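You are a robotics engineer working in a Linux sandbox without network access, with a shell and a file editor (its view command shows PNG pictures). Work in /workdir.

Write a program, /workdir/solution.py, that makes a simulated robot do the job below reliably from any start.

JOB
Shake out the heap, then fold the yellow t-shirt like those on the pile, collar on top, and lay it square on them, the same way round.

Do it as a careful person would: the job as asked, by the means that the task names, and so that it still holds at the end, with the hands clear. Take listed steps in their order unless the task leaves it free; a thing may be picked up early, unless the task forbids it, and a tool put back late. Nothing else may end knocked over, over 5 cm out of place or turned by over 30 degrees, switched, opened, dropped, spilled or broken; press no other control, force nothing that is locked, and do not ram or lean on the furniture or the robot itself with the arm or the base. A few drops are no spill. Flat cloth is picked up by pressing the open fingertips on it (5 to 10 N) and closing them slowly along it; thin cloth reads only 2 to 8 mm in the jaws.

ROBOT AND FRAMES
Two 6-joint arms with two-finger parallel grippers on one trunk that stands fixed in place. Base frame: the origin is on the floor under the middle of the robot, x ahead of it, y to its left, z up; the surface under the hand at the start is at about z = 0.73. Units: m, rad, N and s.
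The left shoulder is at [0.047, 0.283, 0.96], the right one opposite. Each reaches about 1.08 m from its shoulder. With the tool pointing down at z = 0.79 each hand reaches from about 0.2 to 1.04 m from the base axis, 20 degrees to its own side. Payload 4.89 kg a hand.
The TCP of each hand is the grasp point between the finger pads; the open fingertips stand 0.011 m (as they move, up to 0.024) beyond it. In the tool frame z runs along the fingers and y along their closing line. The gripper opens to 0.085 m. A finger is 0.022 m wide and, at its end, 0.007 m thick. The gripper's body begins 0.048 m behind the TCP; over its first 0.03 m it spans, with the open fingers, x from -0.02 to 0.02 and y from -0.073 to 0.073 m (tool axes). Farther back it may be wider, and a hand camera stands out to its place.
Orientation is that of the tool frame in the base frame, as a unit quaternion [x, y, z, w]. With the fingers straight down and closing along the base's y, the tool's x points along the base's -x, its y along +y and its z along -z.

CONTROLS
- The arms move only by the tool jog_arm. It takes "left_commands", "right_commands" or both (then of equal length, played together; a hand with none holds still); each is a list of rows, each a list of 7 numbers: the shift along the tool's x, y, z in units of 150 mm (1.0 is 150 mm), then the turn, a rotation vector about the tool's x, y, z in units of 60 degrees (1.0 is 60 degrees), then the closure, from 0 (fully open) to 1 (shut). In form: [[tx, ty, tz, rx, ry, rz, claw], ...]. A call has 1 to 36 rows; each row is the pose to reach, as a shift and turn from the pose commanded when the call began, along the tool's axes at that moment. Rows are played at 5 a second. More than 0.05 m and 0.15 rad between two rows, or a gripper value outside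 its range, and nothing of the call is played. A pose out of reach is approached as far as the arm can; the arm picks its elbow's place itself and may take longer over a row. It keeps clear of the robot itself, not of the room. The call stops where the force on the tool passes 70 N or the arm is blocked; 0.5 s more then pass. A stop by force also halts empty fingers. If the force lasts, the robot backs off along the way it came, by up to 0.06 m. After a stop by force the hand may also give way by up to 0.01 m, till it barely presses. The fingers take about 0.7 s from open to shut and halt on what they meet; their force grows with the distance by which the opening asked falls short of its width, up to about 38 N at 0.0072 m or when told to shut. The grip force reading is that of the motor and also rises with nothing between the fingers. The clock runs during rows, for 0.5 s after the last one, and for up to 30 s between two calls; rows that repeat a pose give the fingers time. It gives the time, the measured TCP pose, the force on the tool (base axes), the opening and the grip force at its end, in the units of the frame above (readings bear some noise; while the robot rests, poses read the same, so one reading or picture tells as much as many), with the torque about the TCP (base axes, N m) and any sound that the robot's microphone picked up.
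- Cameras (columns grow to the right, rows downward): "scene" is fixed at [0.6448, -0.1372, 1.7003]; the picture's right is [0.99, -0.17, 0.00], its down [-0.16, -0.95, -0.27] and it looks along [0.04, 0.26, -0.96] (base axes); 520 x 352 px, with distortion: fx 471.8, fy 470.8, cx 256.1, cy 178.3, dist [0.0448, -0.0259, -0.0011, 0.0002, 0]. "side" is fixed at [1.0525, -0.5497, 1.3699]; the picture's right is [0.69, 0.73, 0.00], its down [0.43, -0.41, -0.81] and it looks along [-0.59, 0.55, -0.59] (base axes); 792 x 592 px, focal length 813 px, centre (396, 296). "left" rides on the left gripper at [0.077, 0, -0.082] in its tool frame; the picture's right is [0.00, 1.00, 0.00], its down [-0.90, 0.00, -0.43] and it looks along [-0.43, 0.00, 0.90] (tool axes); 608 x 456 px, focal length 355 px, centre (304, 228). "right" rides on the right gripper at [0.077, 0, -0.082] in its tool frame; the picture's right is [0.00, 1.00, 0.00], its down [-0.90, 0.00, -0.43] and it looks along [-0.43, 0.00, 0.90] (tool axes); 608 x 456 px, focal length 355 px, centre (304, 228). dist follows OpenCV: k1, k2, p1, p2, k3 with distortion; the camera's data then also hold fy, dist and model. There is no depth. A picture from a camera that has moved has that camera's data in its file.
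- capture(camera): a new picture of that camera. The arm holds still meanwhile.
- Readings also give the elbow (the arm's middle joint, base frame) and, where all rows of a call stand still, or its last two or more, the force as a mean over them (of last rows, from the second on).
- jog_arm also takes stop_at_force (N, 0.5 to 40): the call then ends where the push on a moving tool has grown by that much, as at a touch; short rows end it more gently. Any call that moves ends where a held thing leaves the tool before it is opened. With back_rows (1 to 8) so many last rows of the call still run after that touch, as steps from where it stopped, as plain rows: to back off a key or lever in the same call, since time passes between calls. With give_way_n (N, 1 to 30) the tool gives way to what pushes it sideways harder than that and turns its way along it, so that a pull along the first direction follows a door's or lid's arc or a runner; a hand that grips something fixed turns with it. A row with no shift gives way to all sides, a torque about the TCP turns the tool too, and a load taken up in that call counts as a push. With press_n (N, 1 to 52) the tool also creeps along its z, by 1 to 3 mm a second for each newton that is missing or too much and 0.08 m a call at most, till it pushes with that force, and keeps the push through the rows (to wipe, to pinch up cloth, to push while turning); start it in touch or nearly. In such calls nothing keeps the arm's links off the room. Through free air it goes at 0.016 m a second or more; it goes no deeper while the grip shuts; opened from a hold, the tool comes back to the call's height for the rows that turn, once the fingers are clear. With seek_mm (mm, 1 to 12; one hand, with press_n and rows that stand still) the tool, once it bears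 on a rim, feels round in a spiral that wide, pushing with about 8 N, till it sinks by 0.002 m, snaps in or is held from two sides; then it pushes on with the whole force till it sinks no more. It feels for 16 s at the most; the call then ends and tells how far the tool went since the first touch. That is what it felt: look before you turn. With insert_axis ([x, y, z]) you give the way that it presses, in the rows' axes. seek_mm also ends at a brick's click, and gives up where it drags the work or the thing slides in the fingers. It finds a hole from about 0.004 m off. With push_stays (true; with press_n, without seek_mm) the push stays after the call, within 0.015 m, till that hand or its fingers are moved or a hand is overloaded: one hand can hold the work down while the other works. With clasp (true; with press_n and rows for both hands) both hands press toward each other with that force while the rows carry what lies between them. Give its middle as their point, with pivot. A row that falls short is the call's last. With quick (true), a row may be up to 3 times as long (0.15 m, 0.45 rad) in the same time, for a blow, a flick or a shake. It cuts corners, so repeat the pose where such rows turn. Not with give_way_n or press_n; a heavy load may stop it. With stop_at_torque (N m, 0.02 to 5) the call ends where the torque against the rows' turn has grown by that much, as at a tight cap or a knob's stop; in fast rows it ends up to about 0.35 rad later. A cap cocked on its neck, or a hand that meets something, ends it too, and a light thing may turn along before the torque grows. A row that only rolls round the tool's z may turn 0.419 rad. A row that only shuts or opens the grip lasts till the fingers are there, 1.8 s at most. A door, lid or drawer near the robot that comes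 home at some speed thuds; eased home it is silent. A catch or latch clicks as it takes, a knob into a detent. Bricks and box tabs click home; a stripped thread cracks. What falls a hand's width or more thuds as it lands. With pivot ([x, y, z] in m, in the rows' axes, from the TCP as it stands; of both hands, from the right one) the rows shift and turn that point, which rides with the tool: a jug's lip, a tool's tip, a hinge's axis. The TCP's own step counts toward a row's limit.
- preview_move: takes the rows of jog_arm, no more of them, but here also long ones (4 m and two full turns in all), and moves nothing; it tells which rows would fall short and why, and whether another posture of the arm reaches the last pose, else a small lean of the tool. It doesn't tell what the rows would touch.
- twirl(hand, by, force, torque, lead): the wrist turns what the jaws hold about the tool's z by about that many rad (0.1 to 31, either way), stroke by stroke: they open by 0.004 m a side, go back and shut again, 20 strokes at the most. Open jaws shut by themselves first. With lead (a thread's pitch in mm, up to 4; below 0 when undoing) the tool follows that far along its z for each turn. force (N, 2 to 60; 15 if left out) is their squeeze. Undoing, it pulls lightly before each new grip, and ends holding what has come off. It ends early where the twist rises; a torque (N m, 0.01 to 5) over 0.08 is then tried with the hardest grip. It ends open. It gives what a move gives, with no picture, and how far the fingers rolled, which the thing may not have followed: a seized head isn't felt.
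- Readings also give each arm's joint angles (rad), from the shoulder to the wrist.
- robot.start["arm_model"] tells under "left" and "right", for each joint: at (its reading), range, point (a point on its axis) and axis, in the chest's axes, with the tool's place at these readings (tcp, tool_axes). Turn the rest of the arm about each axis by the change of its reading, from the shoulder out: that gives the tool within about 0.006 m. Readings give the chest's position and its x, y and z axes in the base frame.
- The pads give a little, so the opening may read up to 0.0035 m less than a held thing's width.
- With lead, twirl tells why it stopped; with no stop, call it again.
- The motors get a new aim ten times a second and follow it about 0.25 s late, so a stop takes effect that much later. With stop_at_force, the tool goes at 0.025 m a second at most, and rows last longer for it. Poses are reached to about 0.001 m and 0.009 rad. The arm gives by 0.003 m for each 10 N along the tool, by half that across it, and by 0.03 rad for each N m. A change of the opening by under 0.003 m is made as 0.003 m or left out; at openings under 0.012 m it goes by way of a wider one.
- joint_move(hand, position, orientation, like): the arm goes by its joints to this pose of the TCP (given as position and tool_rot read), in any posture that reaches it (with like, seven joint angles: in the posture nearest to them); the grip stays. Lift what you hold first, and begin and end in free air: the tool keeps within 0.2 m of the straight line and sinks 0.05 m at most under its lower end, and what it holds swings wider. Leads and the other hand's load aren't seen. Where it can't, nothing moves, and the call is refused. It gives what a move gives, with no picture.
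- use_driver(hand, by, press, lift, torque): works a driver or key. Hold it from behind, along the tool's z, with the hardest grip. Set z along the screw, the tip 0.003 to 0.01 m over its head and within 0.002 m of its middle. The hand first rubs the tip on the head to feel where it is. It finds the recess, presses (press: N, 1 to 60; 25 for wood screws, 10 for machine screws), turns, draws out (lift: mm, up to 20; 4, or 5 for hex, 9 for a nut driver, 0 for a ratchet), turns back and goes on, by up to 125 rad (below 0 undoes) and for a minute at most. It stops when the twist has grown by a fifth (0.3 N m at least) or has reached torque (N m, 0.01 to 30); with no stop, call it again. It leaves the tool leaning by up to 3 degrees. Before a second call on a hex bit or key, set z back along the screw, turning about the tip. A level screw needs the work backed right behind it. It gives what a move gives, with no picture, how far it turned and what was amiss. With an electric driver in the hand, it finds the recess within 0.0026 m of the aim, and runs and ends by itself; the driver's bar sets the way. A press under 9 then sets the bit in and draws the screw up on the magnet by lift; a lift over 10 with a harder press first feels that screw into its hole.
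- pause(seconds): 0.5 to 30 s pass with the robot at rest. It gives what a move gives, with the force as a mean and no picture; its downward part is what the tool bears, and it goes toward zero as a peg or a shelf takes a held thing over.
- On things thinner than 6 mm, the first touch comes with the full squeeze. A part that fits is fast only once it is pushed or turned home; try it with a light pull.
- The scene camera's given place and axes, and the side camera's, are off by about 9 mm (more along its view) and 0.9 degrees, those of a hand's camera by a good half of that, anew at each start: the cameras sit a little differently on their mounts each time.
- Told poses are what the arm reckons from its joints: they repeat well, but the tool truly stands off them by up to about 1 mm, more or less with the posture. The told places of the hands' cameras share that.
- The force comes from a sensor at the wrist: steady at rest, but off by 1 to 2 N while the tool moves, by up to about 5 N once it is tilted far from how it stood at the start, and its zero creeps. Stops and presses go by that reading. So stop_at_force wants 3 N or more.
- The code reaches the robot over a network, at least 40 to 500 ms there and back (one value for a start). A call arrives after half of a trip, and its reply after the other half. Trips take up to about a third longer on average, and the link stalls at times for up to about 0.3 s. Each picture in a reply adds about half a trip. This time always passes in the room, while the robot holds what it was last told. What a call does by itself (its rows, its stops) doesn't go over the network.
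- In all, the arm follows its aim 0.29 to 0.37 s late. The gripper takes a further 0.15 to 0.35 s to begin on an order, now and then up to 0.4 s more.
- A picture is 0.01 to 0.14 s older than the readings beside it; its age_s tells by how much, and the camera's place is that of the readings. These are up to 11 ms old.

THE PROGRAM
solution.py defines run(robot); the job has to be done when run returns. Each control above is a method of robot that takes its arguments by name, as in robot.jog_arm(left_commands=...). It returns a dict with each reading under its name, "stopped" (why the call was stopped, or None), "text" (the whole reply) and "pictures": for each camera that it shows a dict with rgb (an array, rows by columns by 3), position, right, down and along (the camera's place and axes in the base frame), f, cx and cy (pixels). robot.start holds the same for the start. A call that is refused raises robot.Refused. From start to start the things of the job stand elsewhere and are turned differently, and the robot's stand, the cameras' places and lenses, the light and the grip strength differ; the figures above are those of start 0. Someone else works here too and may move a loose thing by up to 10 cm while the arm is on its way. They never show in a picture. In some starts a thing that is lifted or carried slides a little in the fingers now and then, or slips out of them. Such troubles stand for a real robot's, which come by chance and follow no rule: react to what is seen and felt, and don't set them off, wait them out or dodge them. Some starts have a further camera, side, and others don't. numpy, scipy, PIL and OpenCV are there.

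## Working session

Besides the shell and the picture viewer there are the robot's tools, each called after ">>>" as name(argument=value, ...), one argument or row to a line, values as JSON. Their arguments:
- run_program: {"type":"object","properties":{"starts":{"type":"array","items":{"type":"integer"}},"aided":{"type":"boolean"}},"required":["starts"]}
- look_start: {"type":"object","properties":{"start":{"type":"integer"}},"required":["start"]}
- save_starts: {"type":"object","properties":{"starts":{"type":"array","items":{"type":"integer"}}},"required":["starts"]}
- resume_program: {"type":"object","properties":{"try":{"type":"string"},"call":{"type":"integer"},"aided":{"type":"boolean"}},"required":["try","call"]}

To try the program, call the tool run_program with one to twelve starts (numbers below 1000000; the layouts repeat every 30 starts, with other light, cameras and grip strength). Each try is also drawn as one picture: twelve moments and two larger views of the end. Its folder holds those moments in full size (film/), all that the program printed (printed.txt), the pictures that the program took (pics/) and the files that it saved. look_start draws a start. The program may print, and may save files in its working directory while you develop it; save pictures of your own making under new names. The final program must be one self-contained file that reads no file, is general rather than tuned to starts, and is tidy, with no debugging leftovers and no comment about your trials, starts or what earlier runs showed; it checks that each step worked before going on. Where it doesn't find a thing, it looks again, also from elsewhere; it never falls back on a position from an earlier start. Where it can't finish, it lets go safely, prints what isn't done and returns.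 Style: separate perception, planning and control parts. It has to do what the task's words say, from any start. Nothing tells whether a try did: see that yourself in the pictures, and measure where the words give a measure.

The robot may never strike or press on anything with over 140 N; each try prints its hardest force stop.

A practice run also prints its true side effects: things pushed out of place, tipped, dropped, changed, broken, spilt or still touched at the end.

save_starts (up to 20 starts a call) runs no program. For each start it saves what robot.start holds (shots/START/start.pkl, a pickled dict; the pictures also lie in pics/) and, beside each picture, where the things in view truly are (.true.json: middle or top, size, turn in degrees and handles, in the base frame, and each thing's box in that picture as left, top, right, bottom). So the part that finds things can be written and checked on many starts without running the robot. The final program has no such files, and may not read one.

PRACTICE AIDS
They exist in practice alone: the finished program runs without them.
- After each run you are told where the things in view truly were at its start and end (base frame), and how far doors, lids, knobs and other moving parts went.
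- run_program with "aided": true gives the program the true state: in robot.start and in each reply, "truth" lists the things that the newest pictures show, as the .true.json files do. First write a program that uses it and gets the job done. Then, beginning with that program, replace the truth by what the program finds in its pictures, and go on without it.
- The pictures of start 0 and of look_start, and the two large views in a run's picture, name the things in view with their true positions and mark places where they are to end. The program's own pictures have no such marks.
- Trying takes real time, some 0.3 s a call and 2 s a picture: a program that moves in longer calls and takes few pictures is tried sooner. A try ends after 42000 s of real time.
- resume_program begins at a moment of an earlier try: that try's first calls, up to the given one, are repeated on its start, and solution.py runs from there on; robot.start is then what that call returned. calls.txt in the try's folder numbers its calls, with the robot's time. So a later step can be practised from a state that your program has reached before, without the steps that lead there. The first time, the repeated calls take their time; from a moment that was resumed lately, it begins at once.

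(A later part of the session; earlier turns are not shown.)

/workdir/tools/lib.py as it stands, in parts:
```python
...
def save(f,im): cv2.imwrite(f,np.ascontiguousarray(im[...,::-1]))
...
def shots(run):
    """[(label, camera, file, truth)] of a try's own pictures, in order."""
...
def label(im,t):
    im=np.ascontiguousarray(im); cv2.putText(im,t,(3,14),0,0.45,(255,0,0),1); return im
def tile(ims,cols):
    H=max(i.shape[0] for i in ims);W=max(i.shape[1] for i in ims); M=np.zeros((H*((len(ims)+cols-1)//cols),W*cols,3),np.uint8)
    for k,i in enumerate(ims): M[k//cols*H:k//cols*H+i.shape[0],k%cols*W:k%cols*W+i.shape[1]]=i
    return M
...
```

```bash
cd /workdir; cat dev/base.py dev/vis.py dev/kin.py dev/ids.py
```

```text
import math, time, pickle, os, json
import cv2
import numpy as np
from scipy.spatial.transform import Rotation as Rot

SIDES = ("left", "right")
SIGN = {"left": 1.0, "right": -1.0}
DOWN = np.diag([-1.0, 1.0, -1.0])
BASES = {"left": np.array([0.06, 0.42]), "right": np.array([0.06, -0.42])}
TABLE = 0.73
UP = np.array([0.0, 0.0, 1.0])
D = math.radians

def log(*a):
    with open("log.txt", "a") as f:
        print(*a, file=f)

def V(*a):
    return np.array(a, float)

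def unit(v):
    return v / max(np.linalg.norm(v), 1e-9)

def heading(v):
    return math.atan2(v[1], v[0])

def rotz(a):
    return Rot.from_rotvec([0, 0, a]).as_matrix()

def tool(yaw=0.0, lean=0.0, toward=None):
    """Fingers down, turned by yaw, then leaning so that they point toward a compass angle."""
    R = rotz(yaw) @ DOWN
    if lean:
        toward = yaw if toward is None else toward
        R = Rot.from_rotvec(lean * np.array([math.sin(toward), -math.cos(toward), 0])).as_matrix() @ R
    return R

def arm_span(side, p, R):
    z = R[:, 2]
    w = np.asarray(p, float) - 0.242 * z - [*BASES[side], 0.96]
    r = math.hypot(w[0], w[1])
    if r < 0.14:
        return 0.0
    head = math.atan2(w[1], w[0]) + SIGN[side] * math.asin(0.134 / r)
    f, n = np.array([math.cos(head), math.sin(head), 0]), np.array([-math.sin(head), math.cos(head), 0])
    w = w - 0.1 * unit(np.cross(z, n))
    return math.hypot(w @ f, w[2])

def tip(opening):
    return 0.024 - 0.057 * (1 - math.sqrt(1 - ((opening / 2 - 0.006) / 0.057) ** 2))

def at(xy, h, R, gap):
    """Pose (TCP, rotation, gap) with the fingertips over xy and their lowest point h above the table."""
    low = 0.011 * abs(R[2, 0]) + (gap / 2 + 0.007) * abs(R[2, 1])
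    return (V(xy[0], xy[1], TABLE + h + low) - R[:, 2] * tip(gap), R, gap)

def blend(a, b, k):
    w = Rot.from_matrix(a[1].T @ b[1]).as_rotvec()
    return (a[0] + (b[0] - a[0]) * k, a[1] @ Rot.from_rotvec(w * k).as_matrix(), b[2])

class Arms:
    def __init__(self, robot):
        self.robot = robot
        self.last = robot.start
        self.truth = robot.start.get("truth")
        self.aim = {s: (self.pos(s), self.rot(s), 0.085 if self.opening(s) > 0.08 else 0.0 if self.opening(s) < 0.012 else self.opening(s)) for s in SIDES}
        self.calls = 0
        self.shots = 0

    def pos(self, s):
        return np.array(self.last[s + "_position"], float)

    def rot(self, s):
        return Rot.from_quat(self.last[s + "_tool_rot"]).as_matrix()

    def force(self, s):
        return np.array(self.last[s + "_contact_force"], float)

    def opening(self, s):
        return self.last[s + "_opening"]

    def rows(self, ways, step, turn):
        n = max(len(w) for w in ways.values())
        out = {s: [] for s in ways}
        for i in range(n):
            legs = {s: (out[s][-1] if out[s] else self.aim[s], w[min(i, len(w) - 1)]) for s, w in ways.items()}
            m = max(max(np.linalg.norm(b[0] - a[0]) / step, Rot.from_matrix(a[1].T @ b[1]).magnitude() / turn) for a, b in legs.values())
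            m = max(1, math.ceil(m - 1e-6))
            for s, (a, b) in legs.items():
                out[s] += [blend(a, b, k / m) for k in range(1, m + 1)]
        return out

    def move(self, ways, step=0.048, turn=0.145, name="", **kw):
        tracks = self.rows(ways, step, turn)
        n = len(next(iter(tracks.values())))
        for i in range(0, n, 36):
            args = {}
            for s, t in tracks.items():
                p0, R0, _ = self.aim[s]
                args[s + "_commands"] = [
                    [float(v) for v in (*(R0.T @ (p - p0) / 0.15), *(Rot.from_matrix(R0.T @ R).as_rotvec() / (math.pi / 3)), 1 - g / 0.085)]
                    for p, R, g in t[i:i + 36]]
            t0 = time.time()
            self.last = self.robot.jog_arm(**args, **kw)
            self.calls += 1
            notes = [l for l in self.last["text"].split("\n") if not l.startswith(("left_", "right_", "clock", "chest", "left joints", "right joints"))]
            short = False
            for s, t in tracks.items():
                self.aim[s] = t[i:i + 36][-1]
                if self.last["stopped"] or any(l.startswith(s + " hand out of reach") for l in notes) or "press_n" in kw:
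                    self.aim[s] = (self.pos(s), self.rot(s), self.aim[s][2])
                    short = short or "press_n" not in kw
            log("#%d t=%.1f %s %d rows %.0fs" % (self.calls, self.last["clock"], name, len(args[s + "_commands"]), time.time() - t0), *[
                "%s p%s f%s o%.4f" % (s[0], np.round(self.pos(s), 3), np.round(self.force(s), 1), self.opening(s)) for s in tracks], *sorted(set(notes)))
            if short:
                return False
        return True

    def look(self, cam, name=""):
        r = self.robot.capture(camera=cam)
        self.calls += 1
        self.shots += 1
        self.truth = r.get("truth")
        t = self.shirt() if self.truth else None
        log("#%d PIC %d %s %s" % (self.calls, self.shots, cam, name), json.dumps({k: t[k] for k in ("own_corners", "neck", "lies_open", "top_z") if k in t}) if t else "")
        return r["pictures"][cam]

    def shirt(self):
        return ([t for t in self.truth if t["name"].startswith("yellow")] + [None])[0]

def stance(side, xy, yaw, lean, gap, heights=(0.0, 0.12), yaw_cost=1.0, limit=0.80):
    """The tool rotation nearest to the wished yaw and lean that the arm reaches over xy."""
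    options = [(abs(dl) + yaw_cost * abs(dy), dy, dl) for dy in np.arange(-0.9, 0.91, 0.1) for dl in np.arange(-1.0, 1.01, 0.1) if abs(lean + dl) < 0.85]
    best = None
    for _, dy, dl in sorted(options):
        R = tool(yaw + dy, lean + dl)
        span = max(arm_span(side, *at(xy, h, R, gap)[:2]) for h in heights)
        if span <= limit:
            return R
        if best is None or span < best[0]:
            best = (span, R)
    return best[1]

def project(pic, pts):
    d = np.asarray(pts, float) - pic["position"]
    z = d @ pic["along"]
    z = np.where(z > 1e-3, z, np.nan)
    x, y = d @ pic["right"] / z, d @ pic["down"] / z
    if "dist" in pic:
        k1, k2, p1, p2, k3 = pic["dist"]
        r2 = x * x + y * y
        g = np.where(r2 < 1.5, 1 + r2 * (k1 + r2 * (k2 + r2 * k3)), np.nan)
        x, y = x * g + 2 * p1 * x * y + p2 * (r2 + 2 * x * x), y * g + p1 * (r2 + 2 * y * y) + 2 * p2 * x * y
    return np.stack([pic["cx"] + pic["f"] * x, pic["cy"] + pic.get("fy", pic["f"]) * y], -1)

def ray(pic, uv):
    uv = np.asarray(uv, float)
    x, y = (uv[..., 0] - pic["cx"]) / pic["f"], (uv[..., 1] - pic["cy"]) / pic.get("fy", pic["f"])
    if "dist" in pic:
        n = cv2.undistortPoints(np.stack([x, y], -1).reshape(-1, 1, 2), np.eye(3), np.array(pic["dist"], float)).reshape(uv.shape)
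        x, y = n[..., 0], n[..., 1]
    return x[..., None] * pic["right"] + y[..., None] * pic["down"] + pic["along"]

def on_plane(pic, uv, z):
    d = ray(pic, uv)
    return pic["position"] + d * ((z - pic["position"][2]) / d[..., 2])[..., None]

def ortho(pic, z=0.73, x=(0.2, 1.2), y=(-1.0, 0.5), res=0.002, img=None):
    X, Y = np.meshgrid(np.arange(x[1], x[0], -res), np.arange(y[1], y[0], -res), indexing="ij")
    uv = np.nan_to_num(project(pic, np.stack([X, Y, np.full_like(X, z)], -1)), nan=-9).astype(np.float32)
    return cv2.remap(pic["rgb"] if img is None else img, uv[..., 0], uv[..., 1], cv2.INTER_LINEAR)

def skeleton(side, p, R):
    """Shoulder-to-wrist distance and the arm as capsules (from, to, radius) for this tool pose."""
    x, y, z = R.T
    shoulder = V(*BASES[side], 0.96)
    w3 = p - 0.242 * z
    d = w3 - shoulder
    head = heading(d) + SIGN[side] * math.asin(min(1.0, 0.134 / max(math.hypot(d[0], d[1]), 1e-6)))
    ahead = V(math.cos(head), math.sin(head), 0)
    left = V(-ahead[1], ahead[0], 0)
    inner = -SIGN[side] * left
    axis = np.cross(left, z)
    axis = -unit(axis)
    w2 = w3 - 0.1 * axis
    w1 = w2 - 0.127 * inner
    r, h = (w1 - shoulder) @ ahead, w1[2] - shoulder[2]
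    span = math.hypot(r, h)
    rise = math.atan2(h, r) + math.acos(np.clip((0.425 ** 2 + span ** 2 - 0.392 ** 2) / (2 * 0.425 * max(span, 1e-6)), -1, 1))
    elbow = shoulder + 0.425 * (math.cos(rise) * ahead + math.sin(rise) * UP)
    links = [(shoulder + 0.138 * inner, elbow + 0.138 * inner, 0.055), (elbow + 0.16 * inner, elbow, 0.06),
             (elbow, w1, 0.045), (w1 - 0.02 * inner, w2, 0.042), (w2 - 0.02 * axis, w3, 0.042),
             (w3 - 0.025 * z, p - 0.085 * z, 0.043), (p - 0.06 * z - 0.055 * y, p - 0.06 * z + 0.055 * y, 0.02),
             (p - 0.05 * z, p + 0.012 * z, 0.016), (p - 0.1 * z + 0.04 * x, p - 0.095 * z + 0.08 * x, 0.022)]
    return span, np.array([l[0] for l in links]), np.array([l[1] for l in links]), np.array([l[2] for l in links])

def capsule_gap(one, other):
    (a0, a1, ra), (b0, b1, rb) = one, other
    da, db, r = (a1 - a0)[:, None], (b1 - b0)[None], a0[:, None] - b0[None]
    aa, bb, ab = (da * da).sum(-1), (db * db).sum(-1), (da * db).sum(-1)
    ar, br = (da * r).sum(-1), (db * r).sum(-1)
    s = np.clip((ab * br - ar * bb) / np.maximum(aa * bb - ab * ab, 1e-12), 0, 1)
    t = np.clip((ab * s + br) / bb, 0, 1)
    s = np.clip((ab * t - ar) / aa, 0, 1)
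    return (np.linalg.norm(r + s[..., None] * da - t[..., None] * db, axis=-1) - ra[:, None] - rb[None])

IDS = {5654: 0, 6040: 1, 5521: 2, 6331: 3, 6543: 4, 5426: 5, 6374: 6, 6185: 7, 5497: 8, 6056: 9, 6564: 10, 6791: 11, 6858: 12, 5162: 13, 6817: 14, 5617: 15, 6449: 16, 6005: 17, 5604: 18, 5408: 19, 5510: 20, 5704: 21, 5434: 22, 6013: 23, 6452: 24, 5969: 25, 5997: 26, 6542: 27, 4992: 28, 6894: 29}

def start_id(robot):
    x = robot.start["left_position"][0] * 1e4
    return IDS[min(IDS, key=lambda k: abs(k - x))]
```

```bash
cd /workdir; cat dev/e3.py; cat tools/lib.py tools/mont.py tools/fake.py tmp/t.py tmp/feas.py
```

```text
def pinch(a, grips, press=0.0, via=None, close=(0.5, 0.0)):
    """grips: side -> (xy, R, gap)"""
    ways = {s: (via[s] if via else []) + [at(p, h, R, g) for h in (0.07, 0.025, 0.007, -press)] for s, (p, R, g) in grips.items()}
    a.move(ways, name="down")
    a.move({s: [at(p, -press, R, g * k) for k in close] for s, (p, R, g) in grips.items()}, name="close")

def inward(s, lean, turn=0.0):
    return tool(turn - SIGN[s] * math.pi / 2, lean)

def view(a, c, name, pre=None):
    ways = {"right": [(V(c[0] - 0.03, c[1], 1.17), tool(0, -0.05), 0.085)], "left": [(V(0.5, max(c[1] + 0.45, 0.25), 1.0), inward("left", 0.3), 0.04)]}
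    if pre:
        n = max(len(w) for w in pre.values())
        pre = {s: pre.get(s, [a.aim[s]] * n) for s in SIDES}
        ways = {s: pre[s] + ways[s] for s in SIDES}
    a.move(ways, name="view")
    return a.look("right", name)

def let_go(a, sides, gap=0.03, away=None):
    a.move({s: [(a.aim[s][0], a.aim[s][1], gap)] for s in sides}, name="open")
    out = {}
    for s in sides:
        p, R, g = a.aim[s]
        out[s] = [(p - R[:, 2] * 0.035, R, g), (p - R[:, 2] * 0.06 + UP * 0.06, R, g)]
    return out

def run(robot):
    a = Arms(robot)
    sid = start_id(robot)
    var = VARS[sid]
    log("variant", sid, var)
    t = a.shirt()
    gun = [x for x in robot.start["truth"] if "tape" in x["name"]][0]["centre"]
    x0, y0 = gun[0] - 0.35, gun[1] - 0.30
    s2, s3 = V(*t["own_corners"][2]), V(*t["own_corners"][3])
    th = heading(s3 - s2) - math.atan2(0.202, -0.032)
    Z = rotz(th)
    grips = {"right": (s2 + Z @ V(0.008, 0.006, 0), stance("right", s2, th + D(118), 0.25, 0.055, (0, 0.17)), 0.055), "left": (s3 + Z @ V(0.0, 0.004, 0), stance("left", s3, th + D(-55), 0.25, 0.055, (0, 0.17)), 0.055)}
    pinch(a, grips, via={s: [at(p, 0.17, R, g)] for s, (p, R, g) in grips.items()})
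    yc = min(y0 - 0.26, 0.05)
    xf = max(x0 + 0.07, 0.42)
    mid = (s2 + s3) / 2
    P = lambda x, y, half, h, lean=0.7: {s: at((x, y + SIGN[s] * half), h, inward(s, lean), 0.0) for s in SIDES}
    def both(seq, **kw):
        return a.move({s: [q[s] for q in seq] for s in SIDES}, **kw)
    both([P(mid[0], mid[1] - 0.04, 0.15, 0.16, 0.45), P(xf + 0.3, yc, 0.188, 0.37)], name="lift")
    both([P(xf + 0.3, yc, 0.188, h) for h in (0.31, 0.40, 0.31, 0.40, 0.36, 0.36)], step=0.14, quick=True, name="shake")
    both([P(xf + 0.33, yc, 0.188, 0.29), P(xf + 0.03, yc, 0.188, 0.03), P(xf, yc, 0.188, 0.012)], step=0.04, name="lay")
    view(a, (xf + 0.13, yc), "S1", let_go(a, SIDES))
    t = a.shirt()
    h = sorted([V(*t["own_corners"][0][:2]), V(*t["own_corners"][1][:2])], key=lambda p: -p[1])
    v = unit(h[0] - h[1]); u = V(-v[1], v[0])
    turn = heading(-u)
    xs = max(x0 + 0.05, 0.38)
    if var["open"] == "hem":
        grips = {s: (h[i] + u * 0.028 - SIGN[s] * v * 0.011, inward(s, 0.3, turn), 0.04) for i, s in enumerate(SIDES)}
        pinch(a, grips, via={s: [at(p, 0.12, R, g)] for s, (p, R, g) in grips.items()})
        half = np.linalg.norm(h[0] - h[1]) / 2 - 0.011
        m = (h[0] + h[1]) / 2
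        both([P(m[0] - 0.06, m[1], half, 0.15, 0.5), P(xs + 0.02, yc, half, 0.44)], name="lift")
        if var.get("shake"):
            both([P(xs + 0.02, yc, half, h) for h in (0.39, 0.47, 0.39, 0.47, 0.43, 0.43)], step=0.14, quick=True, name="shake")
        a.look("side", "hang")
        both([P(xs, yc, half, 0.39), P(xs + 0.35, yc, half, 0.04, 0.5), P(xs + 0.39, yc, half, 0.006, 0.4)], step=var.get("speed", 0.04), name="lay", **({"quick": True} if var.get("speed", 0) > 0.05 else {}))
    else:
        n = V(*t["neck"][:2])
        grips = {s: (n + u * 0.03 + SIGN[s] * v * 0.105, inward(s, 0.3, turn), 0.035) for s in SIDES}
        pinch(a, grips, press=var["press"], via={s: [at(p, 0.12, R, g)] for s, (p, R, g) in grips.items()})
        m = n + u * 0.03
        both([P(m[0] - 0.03, m[1], 0.105, 0.07, 0.4), P(m[0] - 0.03, m[1], 0.105, 0.2, 0.4)], name="lift")
        a.look("side", "hang")
        both([P(xs + 0.06, yc, 0.105, 0.04, 0.4), P(xs + 0.03, yc, 0.105, 0.006, 0.4)], step=0.04, name="lay")
    view(a, (xs + 0.2, yc), "S2", let_go(a, SIDES))
    t = a.shirt()
    if t["lies_open"] < 0.7:
        return
    h = sorted([V(*t["own_corners"][0][:2]), V(*t["own_corners"][1][:2])], key=lambda p: -p[1])
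    sl = sorted([V(*t["own_corners"][2][:2]), V(*t["own_corners"][3][:2])], key=lambda p: -p[1])
    o = (h[0] + h[1]) / 2
    u = unit(V(*t["neck"][:2]) - o); v = V(u[1], -u[0])
    turn = heading(-u)
    hw = np.linalg.norm(h[0] - h[1]) / 2
    for i, s in enumerate(SIDES):
        for where, l0, l1 in var[s]:
            if where == "sleeve":
                tp = sl[i] - o
                along, out = tp @ u - 0.022, abs(tp @ v) - 0.022
            else:
                along, out = where, hw - 0.011
            xy = lambda w: o + u * along + SIGN[s] * v * w
            pinch(a, {s: (xy(out), inward(s, l0, turn), 0.035)}, via={s: [at(xy(out), 0.1, inward(s, l0, turn), 0.035)]})
            r = out - 0.09
            way = [at(xy(0.09 + r * math.cos(q) + 0.008 * q / math.pi), 0.75 * r * math.sin(q) + 0.008 * q / math.pi, inward(s, l0 + (l1 - l0) * q / math.pi, turn), 0.0) for q in np.linspace(0, math.pi, 7)[1:]]
            a.move({s: way}, step=0.035, name="fold")
            pre = let_go(a, [s], 0.025)
            if s == "left":
                pre["left"].append((V(0.6, o[1] + 0.4, 0.95), inward("left", 0.3), 0.035))
                a.move(pre, name="away")
                a.look("right", "fold %s %s" % (s, where))
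            else:
                view(a, (xs + 0.2, yc), "fold %s %s" % (s, where), pre)

A, B, C = (0.3, 0.3), (0.55, -0.55), (0.0, 0.0)
VARS = {
    7: dict(open="hem", left=[(0.03, *A), ("sleeve", *A)], right=[(0.03, *B), ("sleeve", *B)]),
    8: dict(open="hem", shake=1, left=[("sleeve", *A), (0.03, *A)], right=[("sleeve", *B), (0.03, *B)]),
    13: dict(open="hem", left=[(0.10, *A), ("sleeve", *A)], right=[(0.10, *B), ("sleeve", *B)]),
    14: dict(open="hem", shake=1, left=[("sleeve", *A), (0.10, *A)], right=[("sleeve", *B), (0.10, *B)]),
    15: dict(open="hem", speed=0.1, left=[(0.18, *A), ("sleeve", *A)], right=[(0.18, *B), ("sleeve", *B)]),
    20: dict(open="hem", shake=1, speed=0.1, left=[(0.07, *C), ("sleeve", *C)], right=[(0.14, *C), ("sleeve", *C)]),
    23: dict(open="hem", left=[(0.07, *B), ("sleeve", *B)], right=[("sleeve", *C), (0.07, *C)]),
    24: dict(open="flap", press=-0.001, left=[(0.10, *B), ("sleeve", *B)], right=[("sleeve", *B), (0.07, *B)]),
    27: dict(open="flap", press=-0.003, left=[(0.07, *A), ("sleeve", *A)], right=[("sleeve", *B), (0.07, *B)]),
    28: dict(open="flap", press=-0.0045, left=[(0.14, *A), ("sleeve", *A)], right=[(0.14, *B), ("sleeve", *B)]),
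    29: dict(open="flap", press=-0.002, left=[("sleeve", *C), (0.07, *C)], right=[(0.07, *B), ("sleeve", *B)]),
    25: dict(open="hem", shake=1, left=[(0.07, *A), ("sleeve", *A)], right=[(0.07, *B), ("sleeve", *B)]),
}
import sys, json, glob, pickle, os
exec(open('/workdir/dev/base.py').read()); exec(open('/workdir/dev/vis.py').read())
sys.path.insert(0,'/workdir/tools')
from mont import mont
def loadpic(f):
    p=json.load(open(f.replace('.png','.json')))
    for k in ('position','right','down','along','dist'):
        if k in p: p[k]=np.array(p[k],float)
    p['rgb']=cv2.imread(f)[...,::-1].copy()
    return p
def grid(im,x,y,res,step=0.1):
    im=np.ascontiguousarray(im)
    for v in np.arange(np.ceil(x[0]/step)*step,x[1],step):
        r=int(round((x[1]-v)/res)); cv2.line(im,(0,r),(8,r),(255,255,255),1); cv2.putText(im,'%.2f'%v,(10,r+4),0,0.35,(255,255,255),1)
        for w in np.arange(np.ceil(y[0]/step)*step,y[1],step):
            c=int(round((y[1]-w)/res)); cv2.drawMarker(im,(c,r),(255,255,255),cv2.MARKER_CROSS,3,1)
    for w in np.arange(np.ceil(y[0]/step)*step,y[1],step):
        c=int(round((y[1]-w)/res)); cv2.putText(im,'%.2f'%w,(c-14,im.shape[0]-4),0,0.35,(255,255,255),1)
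    return im
def save(f,im): cv2.imwrite(f,np.ascontiguousarray(im[...,::-1]))
import re
def shots(run):
    """[(label, camera, file, truth)] of a try's own pictures, in order."""
    files=sorted(f for f in glob.glob(f'{run}/pics/*.png') if not os.path.basename(f).startswith('000_'))
    out=[]
    L=[l for l in open(f'{run}/log.txt') if ' PIC ' in l]
    for l,f in zip(L,files[-len(L):] if len(files)>=len(L) else files):
        m=re.match(r'#\d+ PIC \d+ (\w+) ?([^{]*)(\{.*)?',l.strip())
        out.append((m.group(2).strip(),m.group(1),f,json.loads(m.group(3)) if m.group(3) else None))
    return out
def label(im,t):
    im=np.ascontiguousarray(im); cv2.putText(im,t,(3,14),0,0.45,(255,0,0),1); return im
def tile(ims,cols):
    H=max(i.shape[0] for i in ims);W=max(i.shape[1] for i in ims); M=np.zeros((H*((len(ims)+cols-1)//cols),W*cols,3),np.uint8)
    for k,i in enumerate(ims): M[k//cols*H:k//cols*H+i.shape[0],k%cols*W:k%cols*W+i.shape[1]]=i
    return M
def top(f,c,half=0.27,px=320,z=0.735):
    return ortho(loadpic(f),z=z,x=(c[0]-half,c[0]+half),y=(c[1]-half,c[1]+half),res=2*half/px)[:px,:px]
import sys, cv2, numpy as np
def mont(files, cols, w=None, labels=None):
    ims=[cv2.imread(f) if isinstance(f,str) else f for f in files]
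    if w is None: w=ims[0].shape[1]
    out=[]
    for i,im in enumerate(ims):
        h=int(im.shape[0]*w/im.shape[1]); im=cv2.resize(im,(w,h),interpolation=cv2.INTER_AREA)
        t=labels[i] if labels else (files[i][-28:] if isinstance(files[i],str) else str(i))
        cv2.putText(im,t,(3,14),cv2.FONT_HERSHEY_SIMPLEX,0.45,(0,0,255),1)
        out.append(im)
    H=max(o.shape[0] for o in out)
    rows=(len(out)+cols-1)//cols
    M=np.zeros((rows*H,cols*w,3),np.uint8)
    for i,o in enumerate(out):
        M[(i//cols)*H:(i//cols)*H+o.shape[0],(i%cols)*w:(i%cols+1)*w]=o
    return M
if __name__=='__main__':
    cv2.imwrite(sys.argv[1],mont(sys.argv[4:],int(sys.argv[2]),int(sys.argv[3])))
"""Kinematic stand-in for the robot, to catch crashes and reach problems before a slow run."""
import sys, pickle, json, glob, copy, numpy as np, math, os
from scipy.spatial.transform import Rotation as Rot
class Refused(Exception): pass
class Fake:
    Refused=Refused
    def __init__(s,i,mod,truth=None):
        s.start=pickle.load(open(f'/workdir/shots/{i}/start.pkl','rb'))
        th={}
        for f in glob.glob(f'/workdir/shots/{i}/pics/*.true.json'):
            for t in json.load(open(f))['things']: th[t['name']+str(t['centre'][2])]=t
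        s.start['truth']=list(th.values()); s.st=copy.copy(s.start); s.mod=mod; s.worst={'left':0,'right':0}; s.truth=truth; s.n=0
    def jog_arm(s,left_commands=None,right_commands=None,quick=False,**kw):
        st=copy.copy(s.st)
        for side,rows in (('left',left_commands),('right',right_commands)):
            if not rows: continue
            assert 1<=len(rows)<=36
            p0=np.array(st[side+'_position']);R0=Rot.from_quat(st[side+'_tool_rot']).as_matrix();pp,RR=p0,R0
            for r in rows:
                p=p0+R0@np.array(r[:3])*0.15;R=R0@Rot.from_rotvec(np.array(r[3:6])*math.pi/3).as_matrix()
                k=3 if quick else 1
                if np.linalg.norm(p-pp)>0.05*k+1e-6 or Rot.from_matrix(RR.T@R).magnitude()>0.15*k+1e-6 or not -1e-9<=r[6]<=1+1e-9: raise Refused('step')
                pp,RR=p,R; sp=s.mod['arm_span'](side,p,R)
                if sp>s.worst[side]: s.worst[side]=round(sp,3); s.worst[side+'_at']=(s.n,np.round(p,2).tolist())
            st[side+'_position']=pp.tolist();st[side+'_tool_rot']=Rot.from_matrix(RR).as_quat().tolist();st[side+'_opening']=max(0.004,0.085*(1-r[6]));n=len(rows)
        st['clock']+=n*0.2+0.7; st['text']=''; s.st=st; s.n+=1
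        return st
    def capture(s,camera):
        st=copy.copy(s.st); s.n+=1
        if s.truth: st['truth']=s.truth(s)
        return st
import sys,runpy,os; sys.path.insert(0,'/workdir/tools'); from fake import *
os.chdir('/workdir/tmp'); mod=runpy.run_path('/workdir/solution.py')
for i in mod['VARS']:
    cnt=[0]
    def truth(s):
        gun=[x for x in s.start['truth'] if 'tape' in x['name']][0]['centre']; x0,y0=gun[0]-.35,gun[1]-.3; yc=min(y0-.26,.05); cnt[0]+=1
        x=max(x0+.07,.42)+.25 if cnt[0]==1 else max(x0+.05,.38)+.41
        return [dict(name='yellow',own_corners=[[x,yc+.16,.73],[x,yc-.16,.73],[x-.28,yc-.22,.73],[x-.28,yc+.22,.73]],neck=[x-(.15 if cnt[0]==1 else .4),yc,.73],lies_open=.9,top_z=.74)]
    f=Fake(i,mod,truth); mod['run'](f); print(i,round(f.st['clock']),f.worst)
exec(open('/workdir/tools/lib.py').read()); exec(open('/workdir/dev/kin.py').read())
import itertools
def rot(ax,a): return Rot.from_rotvec(np.asarray(ax)*a).as_matrix()
def options(side,pts,closing,rollaxis,rolls):
    out=[]
    for flip in (0,math.pi):
        yaw=heading(closing)-math.pi/2+flip
        yaw=(yaw+math.pi)%(2*math.pi)-math.pi
        if abs(yaw)>2.4: continue
        for pitch in (-0.5,-0.25,0,0.25,0.5,0.7):
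            sk=[]
            for (xy,h),r in zip(pts,rolls):
                R=rot(rollaxis,r)@tool(yaw,pitch); p=at(xy,h,R,0.0)[0]; sk.append(skeleton(side,p,R))
            m=min(min(0.81-s[0],s[0]-0.2) for s in sk)
            if m>-0.06: out.append((m,pitch,sk))
    return out
def best(L,Rr):
    b=(-1,None)
    for l in L:
        for r in Rr:
            m=min(l[0],r[0])
            if m<=b[0]: continue
            m=min(m,min(capsule_gap(a[1:],c[1:]).min() for a,c in zip(l[2],r[2]))-0.035)
            if m>b[0]: b=(m,(l[1],r[1]))
    return b
def evaluate(o,u,roll=0.8):
    v=V(u[1],-u[0]); res=[]
    U=V(*u,0)
    for sg in (1,-1):
        P=lambda a,w:o+u*a+sg*v*w
        ax=np.cross(UP,V(*(-sg*v),0))
        hem=[(P(.02,.145),0),(P(.02,.09),.06),(P(.02,.045),.01)]; sl=[(P(.30,.19),0),(P(.30,.09),.1),(P(.30,0.),.015)]
        bs=[]
        for hh,sh in (('left','right'),('right','left')):
            H=options(hh,hem,v,ax,(0,0.1,roll)); S=options(sh,sl,v,ax,(0,0,roll*0.4))
            bs.append((best(H,S)[0],hh[0]))
        res.append(max(bs))
    return res
for x0,y0 in ((0.46,-0.025),(0.41,-0.075),(0.31,-0.075),(0.36,0.075),(0.21,0.225),(0.36,0.375)):
    print('table',x0,y0)
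    for phi in (0,-20,-40,-60,-90,20,45,70,90):
        u=-V(math.cos(D(phi)),math.sin(D(phi))); v=V(u[1],-u[0])
        pts=np.array([u*a+v*w*s for a,w in ((0,.16),(.30,.22),(.37,.16),(.4,.06)) for s in (1,-1)])
        o=V(max(x0+0.025,0.38)-pts[:,0].min(),min(y0-0.02,0.2)-pts[:,1].max())
        print('  ',phi,o.round(2),[(round(m,3),h) for m,h in evaluate(o,u)])
```

```bash
cd /workdir; ls runs; ls runs/007_start8 runs/007_start8/pics; cat runs/007_start8/log.txt | cut -c1-260
```

```text
002_start1
004_start0
005_start0
006_start14
006_start24
006_start28
006_start8
007_start13
007_start14
007_start15
007_start20
007_start23
007_start24
007_start25
007_start27
007_start28
007_start29
007_start7
007_start8
runs/007_start8:
calls.txt
film
film.png
log.txt
pics
printed.txt
solution.py

runs/007_start8/pics:
000_left.json
000_left.png
000_right.json
000_right.png
000_scene.json
000_scene.png
000_side.json
000_side.png
012_right.json
012_right.png
019_side.json
019_side.png
024_right.json
024_right.png
032_right.json
032_right.png
040_right.json
040_right.png
049_right.json
049_right.png
057_right.json
057_right.png
variant 8 {'open': 'hem', 'shake': 1, 'left': [('sleeve', 0.3, 0.3), (0.03, 0.3, 0.3)], 'right': [('sleeve', 0.55, -0.55), (0.03, 0.55, -0.55)]}
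#1 t=5.2 down 22 rows 55s r p[ 0.806 -0.034  0.754] f[0.2 1.1 2.1] o0.0555 l p[0.719 0.16  0.755] f[-2.5  0.4  5.6] o0.0555
#2 t=7.9 close 2 rows 185s r p[ 0.807 -0.036  0.758] f[-0.7  2.5  3.4] o0.0048 l p[0.718 0.16  0.759] f[-1.6 -0.2  6.9] o0.0044
#3 t=11.0 lift 11 rows 298s l p[0.726 0.167 1.125] f[-6.  -0.3 -1.4] o0.0041 r p[ 0.726 -0.239  1.125] f[-2.4  3.1 -1.3] o0.0044
#4 t=13.1 shake 6 rows 159s l p[0.726 0.167 1.116] f[-5.6  0.  -1.2] o0.0041 r p[ 0.726 -0.239  1.116] f[-2.9  3.5 -0.4] o0.0044
#5 t=16.6 lay 13 rows 197s l p[0.426 0.167 0.768] f[-6.  -0.3 -0.9] o0.0041 r p[ 0.426 -0.24   0.768] f[-2.1  3.  -0.3] o0.0044
#6 t=18.2 open 1 rows 75s l p[0.426 0.167 0.768] f[-6.3  0.2 -0.9] o0.0300 r p[ 0.426 -0.24   0.768] f[-2.   2.7  0. ] o0.0303
#7 t=22.1 view 15 rows 66s l p[0.5   0.415 1.   ] f[-2.7  0.1 -0.8] o0.0400 r p[ 0.525 -0.036  1.17 ] f[-0.2  0.4 -0.5] o0.0847
#8 PIC 1 right S1 {"own_corners": [[0.681, 0.127, 0.736], [0.661, -0.192, 0.737], [0.415, -0.227, 0.739], [0.431, 0.145, 0.746]], "neck": [0.529, -0.027, 0.736], "lies_open": 0.6, "top_z": 0.776}
#9 t=26.5 down 16 rows 35s l p[0.654 0.124 0.756] f[-2.6 -0.3  2.3] o0.0400 r p[ 0.633 -0.186  0.756] f[-0.8  2.5  2.6] o0.0400
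#10 t=32.6 close 2 rows 243s l p[0.653 0.125 0.757] f[-3.  -0.6  2.4] o0.0041 r p[ 0.634 -0.187  0.757] f[-1.7  2.2  2.7] o0.0041
#11 t=35.9 lift 12 rows 128s l p[0.426 0.128 1.195] f[-6.7  0.  -1.6] o0.0037 r p[ 0.425 -0.2    1.195] f[-1.9  2.9 -0.6] o0.0041
#12 t=38.0 shake 6 rows 64s l p[0.426 0.128 1.185] f[-6.8 -0.5 -1.5] o0.0037 r p[ 0.426 -0.2    1.186] f[-2.   3.1 -0.2] o0.0041
#13 PIC 2 side hang {"own_corners": [[0.436, 0.123, 1.156], [0.434, -0.19, 1.152], [0.44, -0.207, 0.856], [0.435, 0.132, 0.868]], "neck": [0.433, -0.031, 0.781], "lies_open": 0.13, "top_z": 1.182}
#14 t=42.6 lay 17 rows 144s l p[0.797 0.122 0.762] f[-3.7  0.  -0.4] o0.0037 r p[ 0.796 -0.194  0.763] f[-2.2  1.9 -0.4] o0.0041
#15 t=44.2 open 1 rows 49s l p[0.797 0.122 0.762] f[-3.4  0.2 -0.6] o0.0296 r p[ 0.796 -0.194  0.763] f[-2.   1.5 -0.4] o0.0300
#16 t=48.3 view 15 rows 26s l p[0.5   0.414 1.   ] f[-2.4 -0.4 -0.3] o0.0396 r p[ 0.575 -0.036  1.17 ] f[-0.4  0.3 -0.7] o0.0851
#17 PIC 3 right S2 {"own_corners": [[0.81, 0.125, 0.732], [0.801, -0.188, 0.731], [0.527, -0.215, 0.736], [0.522, 0.128, 0.739]], "neck": [0.414, -0.034, 0.732], "lies_open": 0.89, "top_z": 0.76}
#18 t=51.9 down 12 rows 27s l p[0.545 0.113 0.758] f[-3.9  0.8  7. ] o0.0348
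#19 t=55.0 close 2 rows 106s l p[0.545 0.113 0.759] f[-3.2  0.3  7.6] o0.0030
#20 t=57.0 fold 6 rows 70s l p[0.545 0.023 0.765] f[-3.1  1.9  1.9] o0.0030
#21 t=58.7 open 1 rows 50s l p[0.545 0.023 0.764] f[-3.5  1.4  0.9] o0.0244
#22 t=61.8 away 11 rows 33s l p[0.6   0.368 0.95 ] f[-2.7  0.  -0.9] o0.0348
#23 PIC 4 right fold left sleeve {"own_corners": [[0.796, 0.139, 0.732], [0.804, -0.178, 0.731], [0.527, -0.215, 0.736], [0.552, 0.055, 0.731]], "neck": [0.414, -0.029, 0.732], "lies_open": 0.77, "top_z": 0.764}
#24 t=65.2 down 11 rows 14s l p[0.776 0.12  0.757] f[-4.   0.2  3.4] o0.0348
#25 t=67.6 close 2 rows 44s l p[0.775 0.121 0.758] f[-1.7  0.6  3.8] o0.0030
#26 t=69.7 fold 6 rows 34s l p[0.776 0.018 0.766] f[-2.5  0.7  1.4] o0.0030
#27 t=71.2 open 1 rows 26s l p[0.776 0.018 0.764] f[-2.3  0.2  0.9] o0.0248
#28 t=74.2 away 11 rows 29s l p[0.6   0.368 0.95 ] f[-2.5  0.4 -0.4] o0.0348
#29 PIC 5 right fold left 0.03 {"own_corners": [[0.787, 0.036, 0.765], [0.804, -0.177, 0.731], [0.527, -0.215, 0.736], [0.551, 0.057, 0.731]], "neck": [0.414, -0.029, 0.732], "lies_open": 0.7, "top_z": 0.771}
#30 t=78.7 down 16 rows 21s r p[ 0.549 -0.205  0.759] f[-2.8  1.8 10.8] o0.0359
#31 t=84.7 close 2 rows 193s r p[ 0.549 -0.206  0.76 ] f[-4.4  2.9 10.3] o0.0041
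#32 t=88.0 fold 12 rows 105s r p[ 0.548 -0.049  0.764] f[ 1.9 -2.   0.4] o0.0037
#33 t=89.7 open 1 rows 51s r p[ 0.548 -0.049  0.764] f[ 1.4 -2.1  0.7] o0.0244
#34 t=93.6 view 15 rows 46s l p[0.5   0.414 1.   ] f[-2.5  0.8 -0.3] o0.0400 r p[ 0.576 -0.036  1.17 ] f[ 0.2  0.1 -0.7] o0.0851
#35 PIC 6 right fold right sleeve {"own_corners": [[0.788, 0.036, 0.764], [0.789, -0.183, 0.732], [0.576, -0.12, 0.75], [0.551, 0.057, 0.731]], "neck": [0.415, -0.031, 0.732], "lies_open": 0.57, "top_z": 0.783}
#36 t=98.0 down 16 rows 27s r p[ 0.777 -0.19   0.756] f[-1.7  2.   0.7] o0.0348
#37 t=100.6 close 2 rows 69s r p[ 0.777 -0.19   0.757] f[-2.   2.7 -0.3] o0.0022
#38 t=103.9 fold 12 rows 112s r p[ 0.776 -0.062  0.766] f[ 2.7 -3.2  3.9] o0.0022
#39 t=105.6 open 1 rows 46s r p[ 0.776 -0.062  0.764] f[ 1.2 -2.1  1. ] o0.0255
#40 t=109.5 view 15 rows 30s l p[0.5   0.414 1.   ] f[-3.2 -0.2 -0.7] o0.0400 r p[ 0.576 -0.036  1.17 ] f[-0.1  0.2 -1. ] o0.0851
#41 PIC 7 right fold right 0.03 {"own_corners": [[0.789, 0.037, 0.763], [0.786, -0.076, 0.762], [0.579, -0.143, 0.74], [0.551, 0.057, 0.731]], "neck": [0.415, -0.031, 0.732], "lies_open": 0.54, "top_z": 0.773}
```

View /workdir/start0/pics/000_side.png

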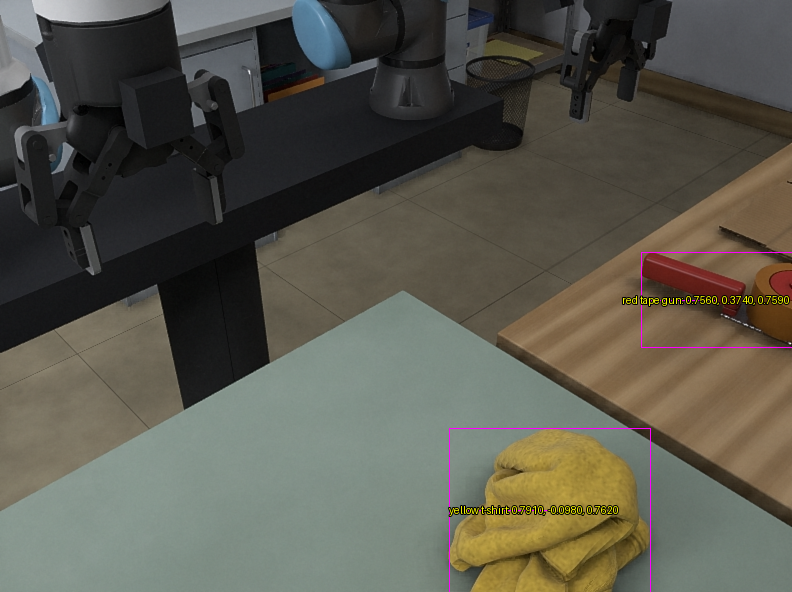

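```bash
cd /workdir; cat > tmp/v.py <<'E'
exec(open('/workdir/tools/lib.py').read())
ims=[]
for s in (8,13,15):
    sh=shots(f'/workdir/runs/007_start{s}')
    for l,c,f,t in sh:
        if c=='right' and (l in('S1','S2') or f==sh[-1][2]):
            ims.append(label(cv2.imread(f)[...,::-1],f'{s} {l}'))
save('/workdir/tmp/a.png',cv2.resize(tile(ims,3),None,fx=0.85,fy=0.85,interpolation=cv2.INTER_AREA))
E
python3 tmp/v.py; ls runs/004_start0/pics runs/005_start0/pics runs/002_start1/pics
```

```text
runs/002_start1/pics:
000_left.json
000_left.png
000_right.json
000_right.png
000_scene.json
000_scene.png
000_side.json
000_side.png

runs/004_start0/pics:
000_left.json
000_left.png
000_right.json
000_right.png
000_scene.json
000_scene.png
000_side.json
000_side.png
002_right.json
002_right.png
003_left.json
003_left.png
006_right.json
006_right.png
007_left.json
007_left.png
009_right.json
009_right.png
010_left.json
010_left.png

runs/005_start0/pics:
000_left.json
000_left.png
000_right.json
000_right.png
000_scene.json
000_scene.png
000_side.json
000_side.png
002_right.json
002_right.png
005_right.json
005_right.png
010_right.json
010_right.png
012_side.json
012_side.png
015_side.json
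015_side.png
016_left.json
016_left.png
017_scene.json
017_scene.png
```

View /workdir/tmp/a.png

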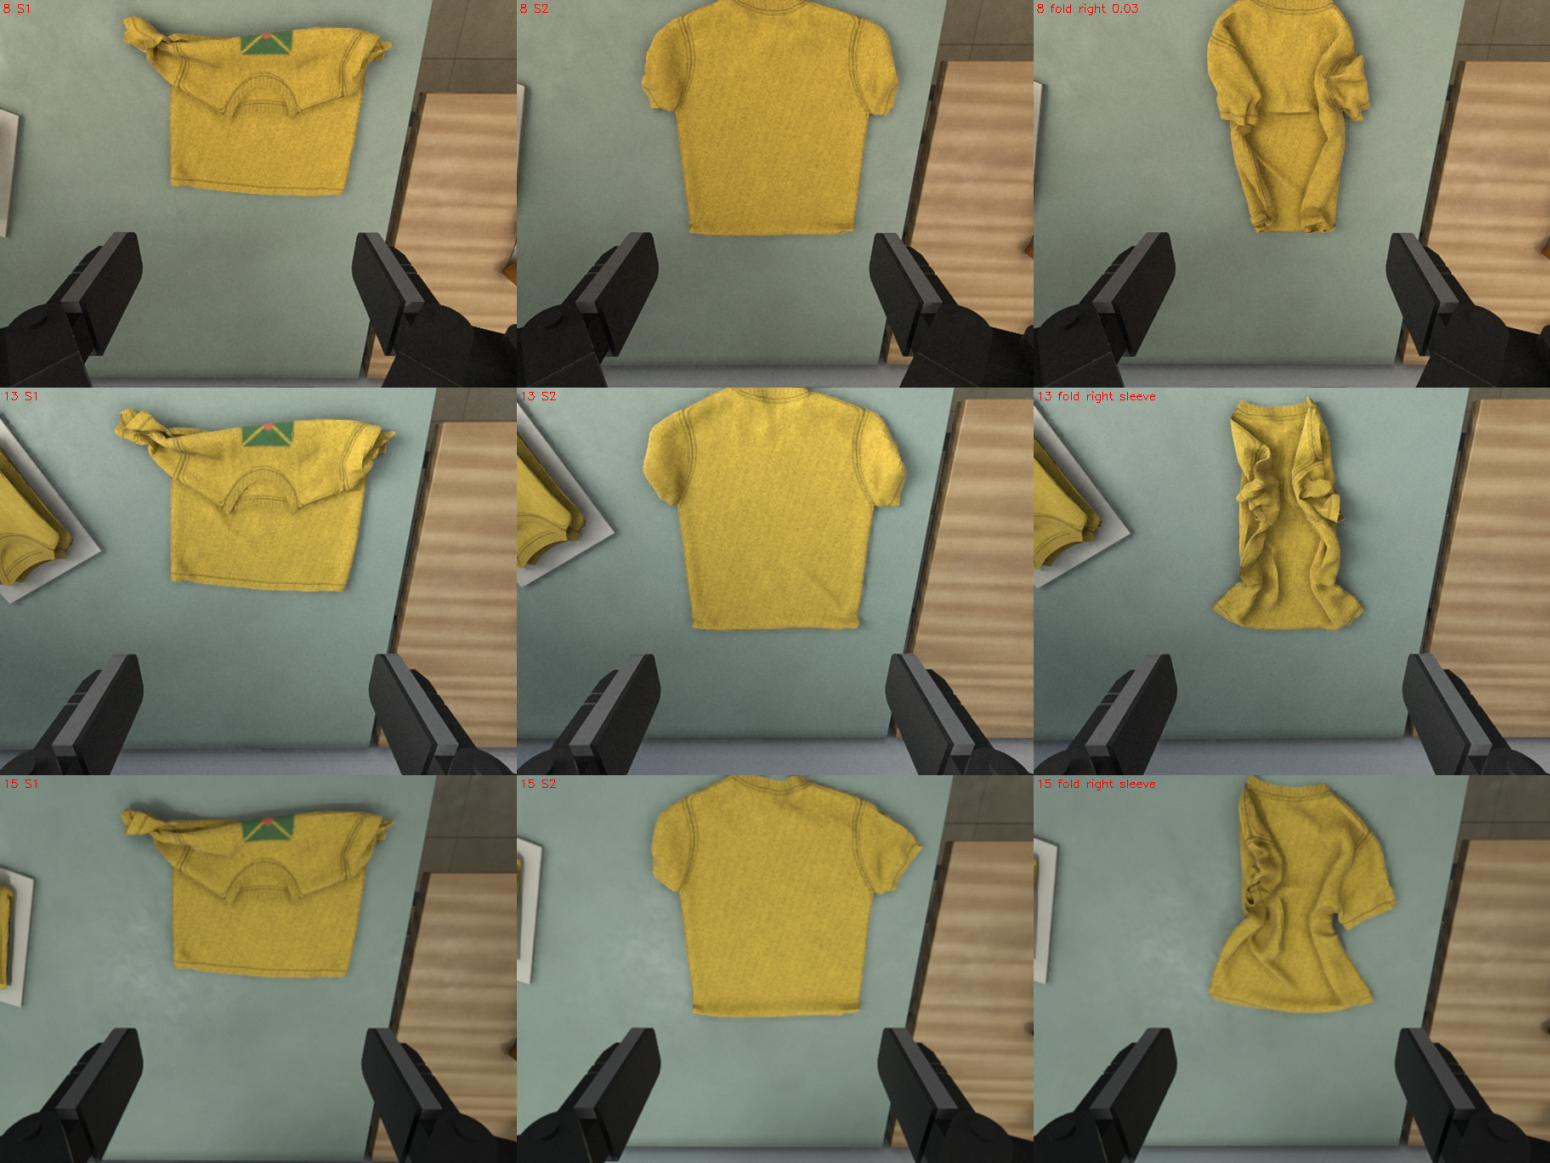

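```bash
cd /workdir; cat > tmp/v.py <<'E'
exec(open('/workdir/tools/lib.py').read())
fs=sorted(glob.glob('runs/004_start0/pics/00[269]_right.png')+glob.glob('runs/005_start0/pics/00[25]_right.png')+glob.glob('runs/005_start0/pics/010_right.png'))
save('tmp/a.png',cv2.resize(tile([label(cv2.imread(f)[...,::-1],f[-30:]) for f in fs],3),None,fx=0.85,fy=0.85,interpolation=cv2.INTER_AREA))
s=pickle.load(open('shots/0/start.pkl','rb'))
print(list(s)); print(s['arm_model']['right'])
print({k:v for k,v in s['pictures']['right'].items() if k!='rgb'})
for i in range(30):
    th={}
    for f in glob.glob(f'shots/{i}/pics/*.true.json'):
        for t in json.load(open(f))['things']: th[t['name']+str(t['centre'][2])]=t
    g=[t for t in th.values() if 'tape' in t['name']]
    s=pickle.load(open(f'shots/{i}/start.pkl','rb'))
    print(i,'side' in s['pictures'],np.round(np.array(g[0]['centre'][:2])-[.35,.3],3) if g else None,[(t['name'],t['centre'],t.get('yaw',t.get('turn'))) for t in th.values() if 'tape' not in t['name'] and not t['name'].startswith('yellow')][-1:])
E
python3 tmp/v.py; grep -h "" runs/007_start8/printed.txt | tail -20 | cut -c1-400
```

```text
['stopped', 'text', 'clock', 'left_position', 'left_tool_rot', 'left_contact_force', 'left_wrist_torque', 'left_opening', 'left_finger_force', 'left_joint angles', 'left_elbow', 'right_position', 'right_tool_rot', 'right_contact_force', 'right_wrist_torque', 'right_opening', 'right_finger_force', 'right_joint angles', 'right_elbow', 'chest position', 'chest axes', 'pictures', 'arm_model']
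{'at': [-0.10071, 0.06877, 0.0, 1.65597, 1.72473, 1.56992, -0.10088], 'range': [[-2.96706, 2.96706], [-1.65806, 1.95477], [0.0, 0.0], [0.03491, 2.86234], [-1.15192, 4.76475], [-2.96706, 2.96706], [-3.05433, 3.05433]], 'point': [[0.06, -0.42, 0.0], [0.0739, -0.2827, 0.0], [0.0739, -0.2827, 0.0], [0.0898, -0.416, 0.424], [0.4752, -0.4549, 0.3639], [0.4879, -0.3286, 0.3639], [0.5874, -0.3385, 0.2639]], 'axis': [[0.0, 0.0, 1.0], [0.1005, 0.9949, 0.0], [0.0, 0.0, 0.0], [0.1005, 0.9949, 0.0], [-0.1005, -0.9949, 0.0], [-0.9949, 0.1005, 0.0001], [0.0, 0.0009, -1.0]], 'slides': [False, False, False, False, False, False, False], 'tcp': [0.5874, -0.3384, 0.1218], 'tool_axes': [[-1.0, -0.0001, 0.0], [-0.0001, 1.0, 0.0009], [0.0, 0.0009, -1.0]]}
{'position': array([ 0.5107, -0.3377,  1.1633]), 'right': array([-6.e-04,  1.e+00,  7.e-04]), 'down': array([9.027e-01, 3.000e-04, 4.302e-01]), 'along': array([ 4.302e-01,  9.000e-04, -9.027e-01]), 'f': 354.7, 'cx': 304.0, 'cy': 228.0, 'age_s': 0.022}
0 True [0.406 0.074] []
1 True [0.306 0.074] []
2 True [ 0.456 -0.026] []
3 True [0.406 0.174] []
4 True [0.406 0.124] [('pile board', [0.628, -0.642, 0.734], -72.0)]
5 True [ 0.456 -0.026] []
6 True [0.256 0.074] [('folded yellow t-shirt', [0.522, -0.766, 0.769], -115.0)]
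7 True [0.356 0.374] []
8 True [0.356 0.224] []
9 True [0.306 0.074] [('folded yellow t-shirt', [0.478, -0.686, 0.769], -75.0)]
10 True [0.406 0.124] [('pile board', [0.608, -0.587, 0.734], -71.0)]
11 True [0.406 0.124] []
12 True [0.306 0.074] [('pile board', [0.539, -0.659, 0.734], -79.0)]
13 True [0.256 0.174] []
14 True [0.206 0.224] [('pile board', [0.492, -0.501, 0.734], -78.0)]
15 True [0.356 0.174] []
16 True [ 0.406 -0.076] []
17 True [0.306 0.074] [('pile board', [0.518, -0.639, 0.734], -87.0)]
18 True [ 0.306 -0.076] [('folded yellow t-shirt', [0.6, -0.807, 0.748], -106.0)]
19 True [0.256 0.074] []
20 True [0.356 0.224] []
21 True [0.256 0.074] [('pile board', [0.533, -0.696, 0.734], -103.0)]
22 True [0.256 0.074] []
23 True [0.356 0.374] [('pile board', [0.658, -0.397, 0.734], -93.0)]
24 True [0.256 0.174] []
25 True [0.406 0.174] []
26 True [0.306 0.024] []
27 True [0.306 0.124] []
28 True [0.306 0.224] []
29 True [0.306 0.124] []
```

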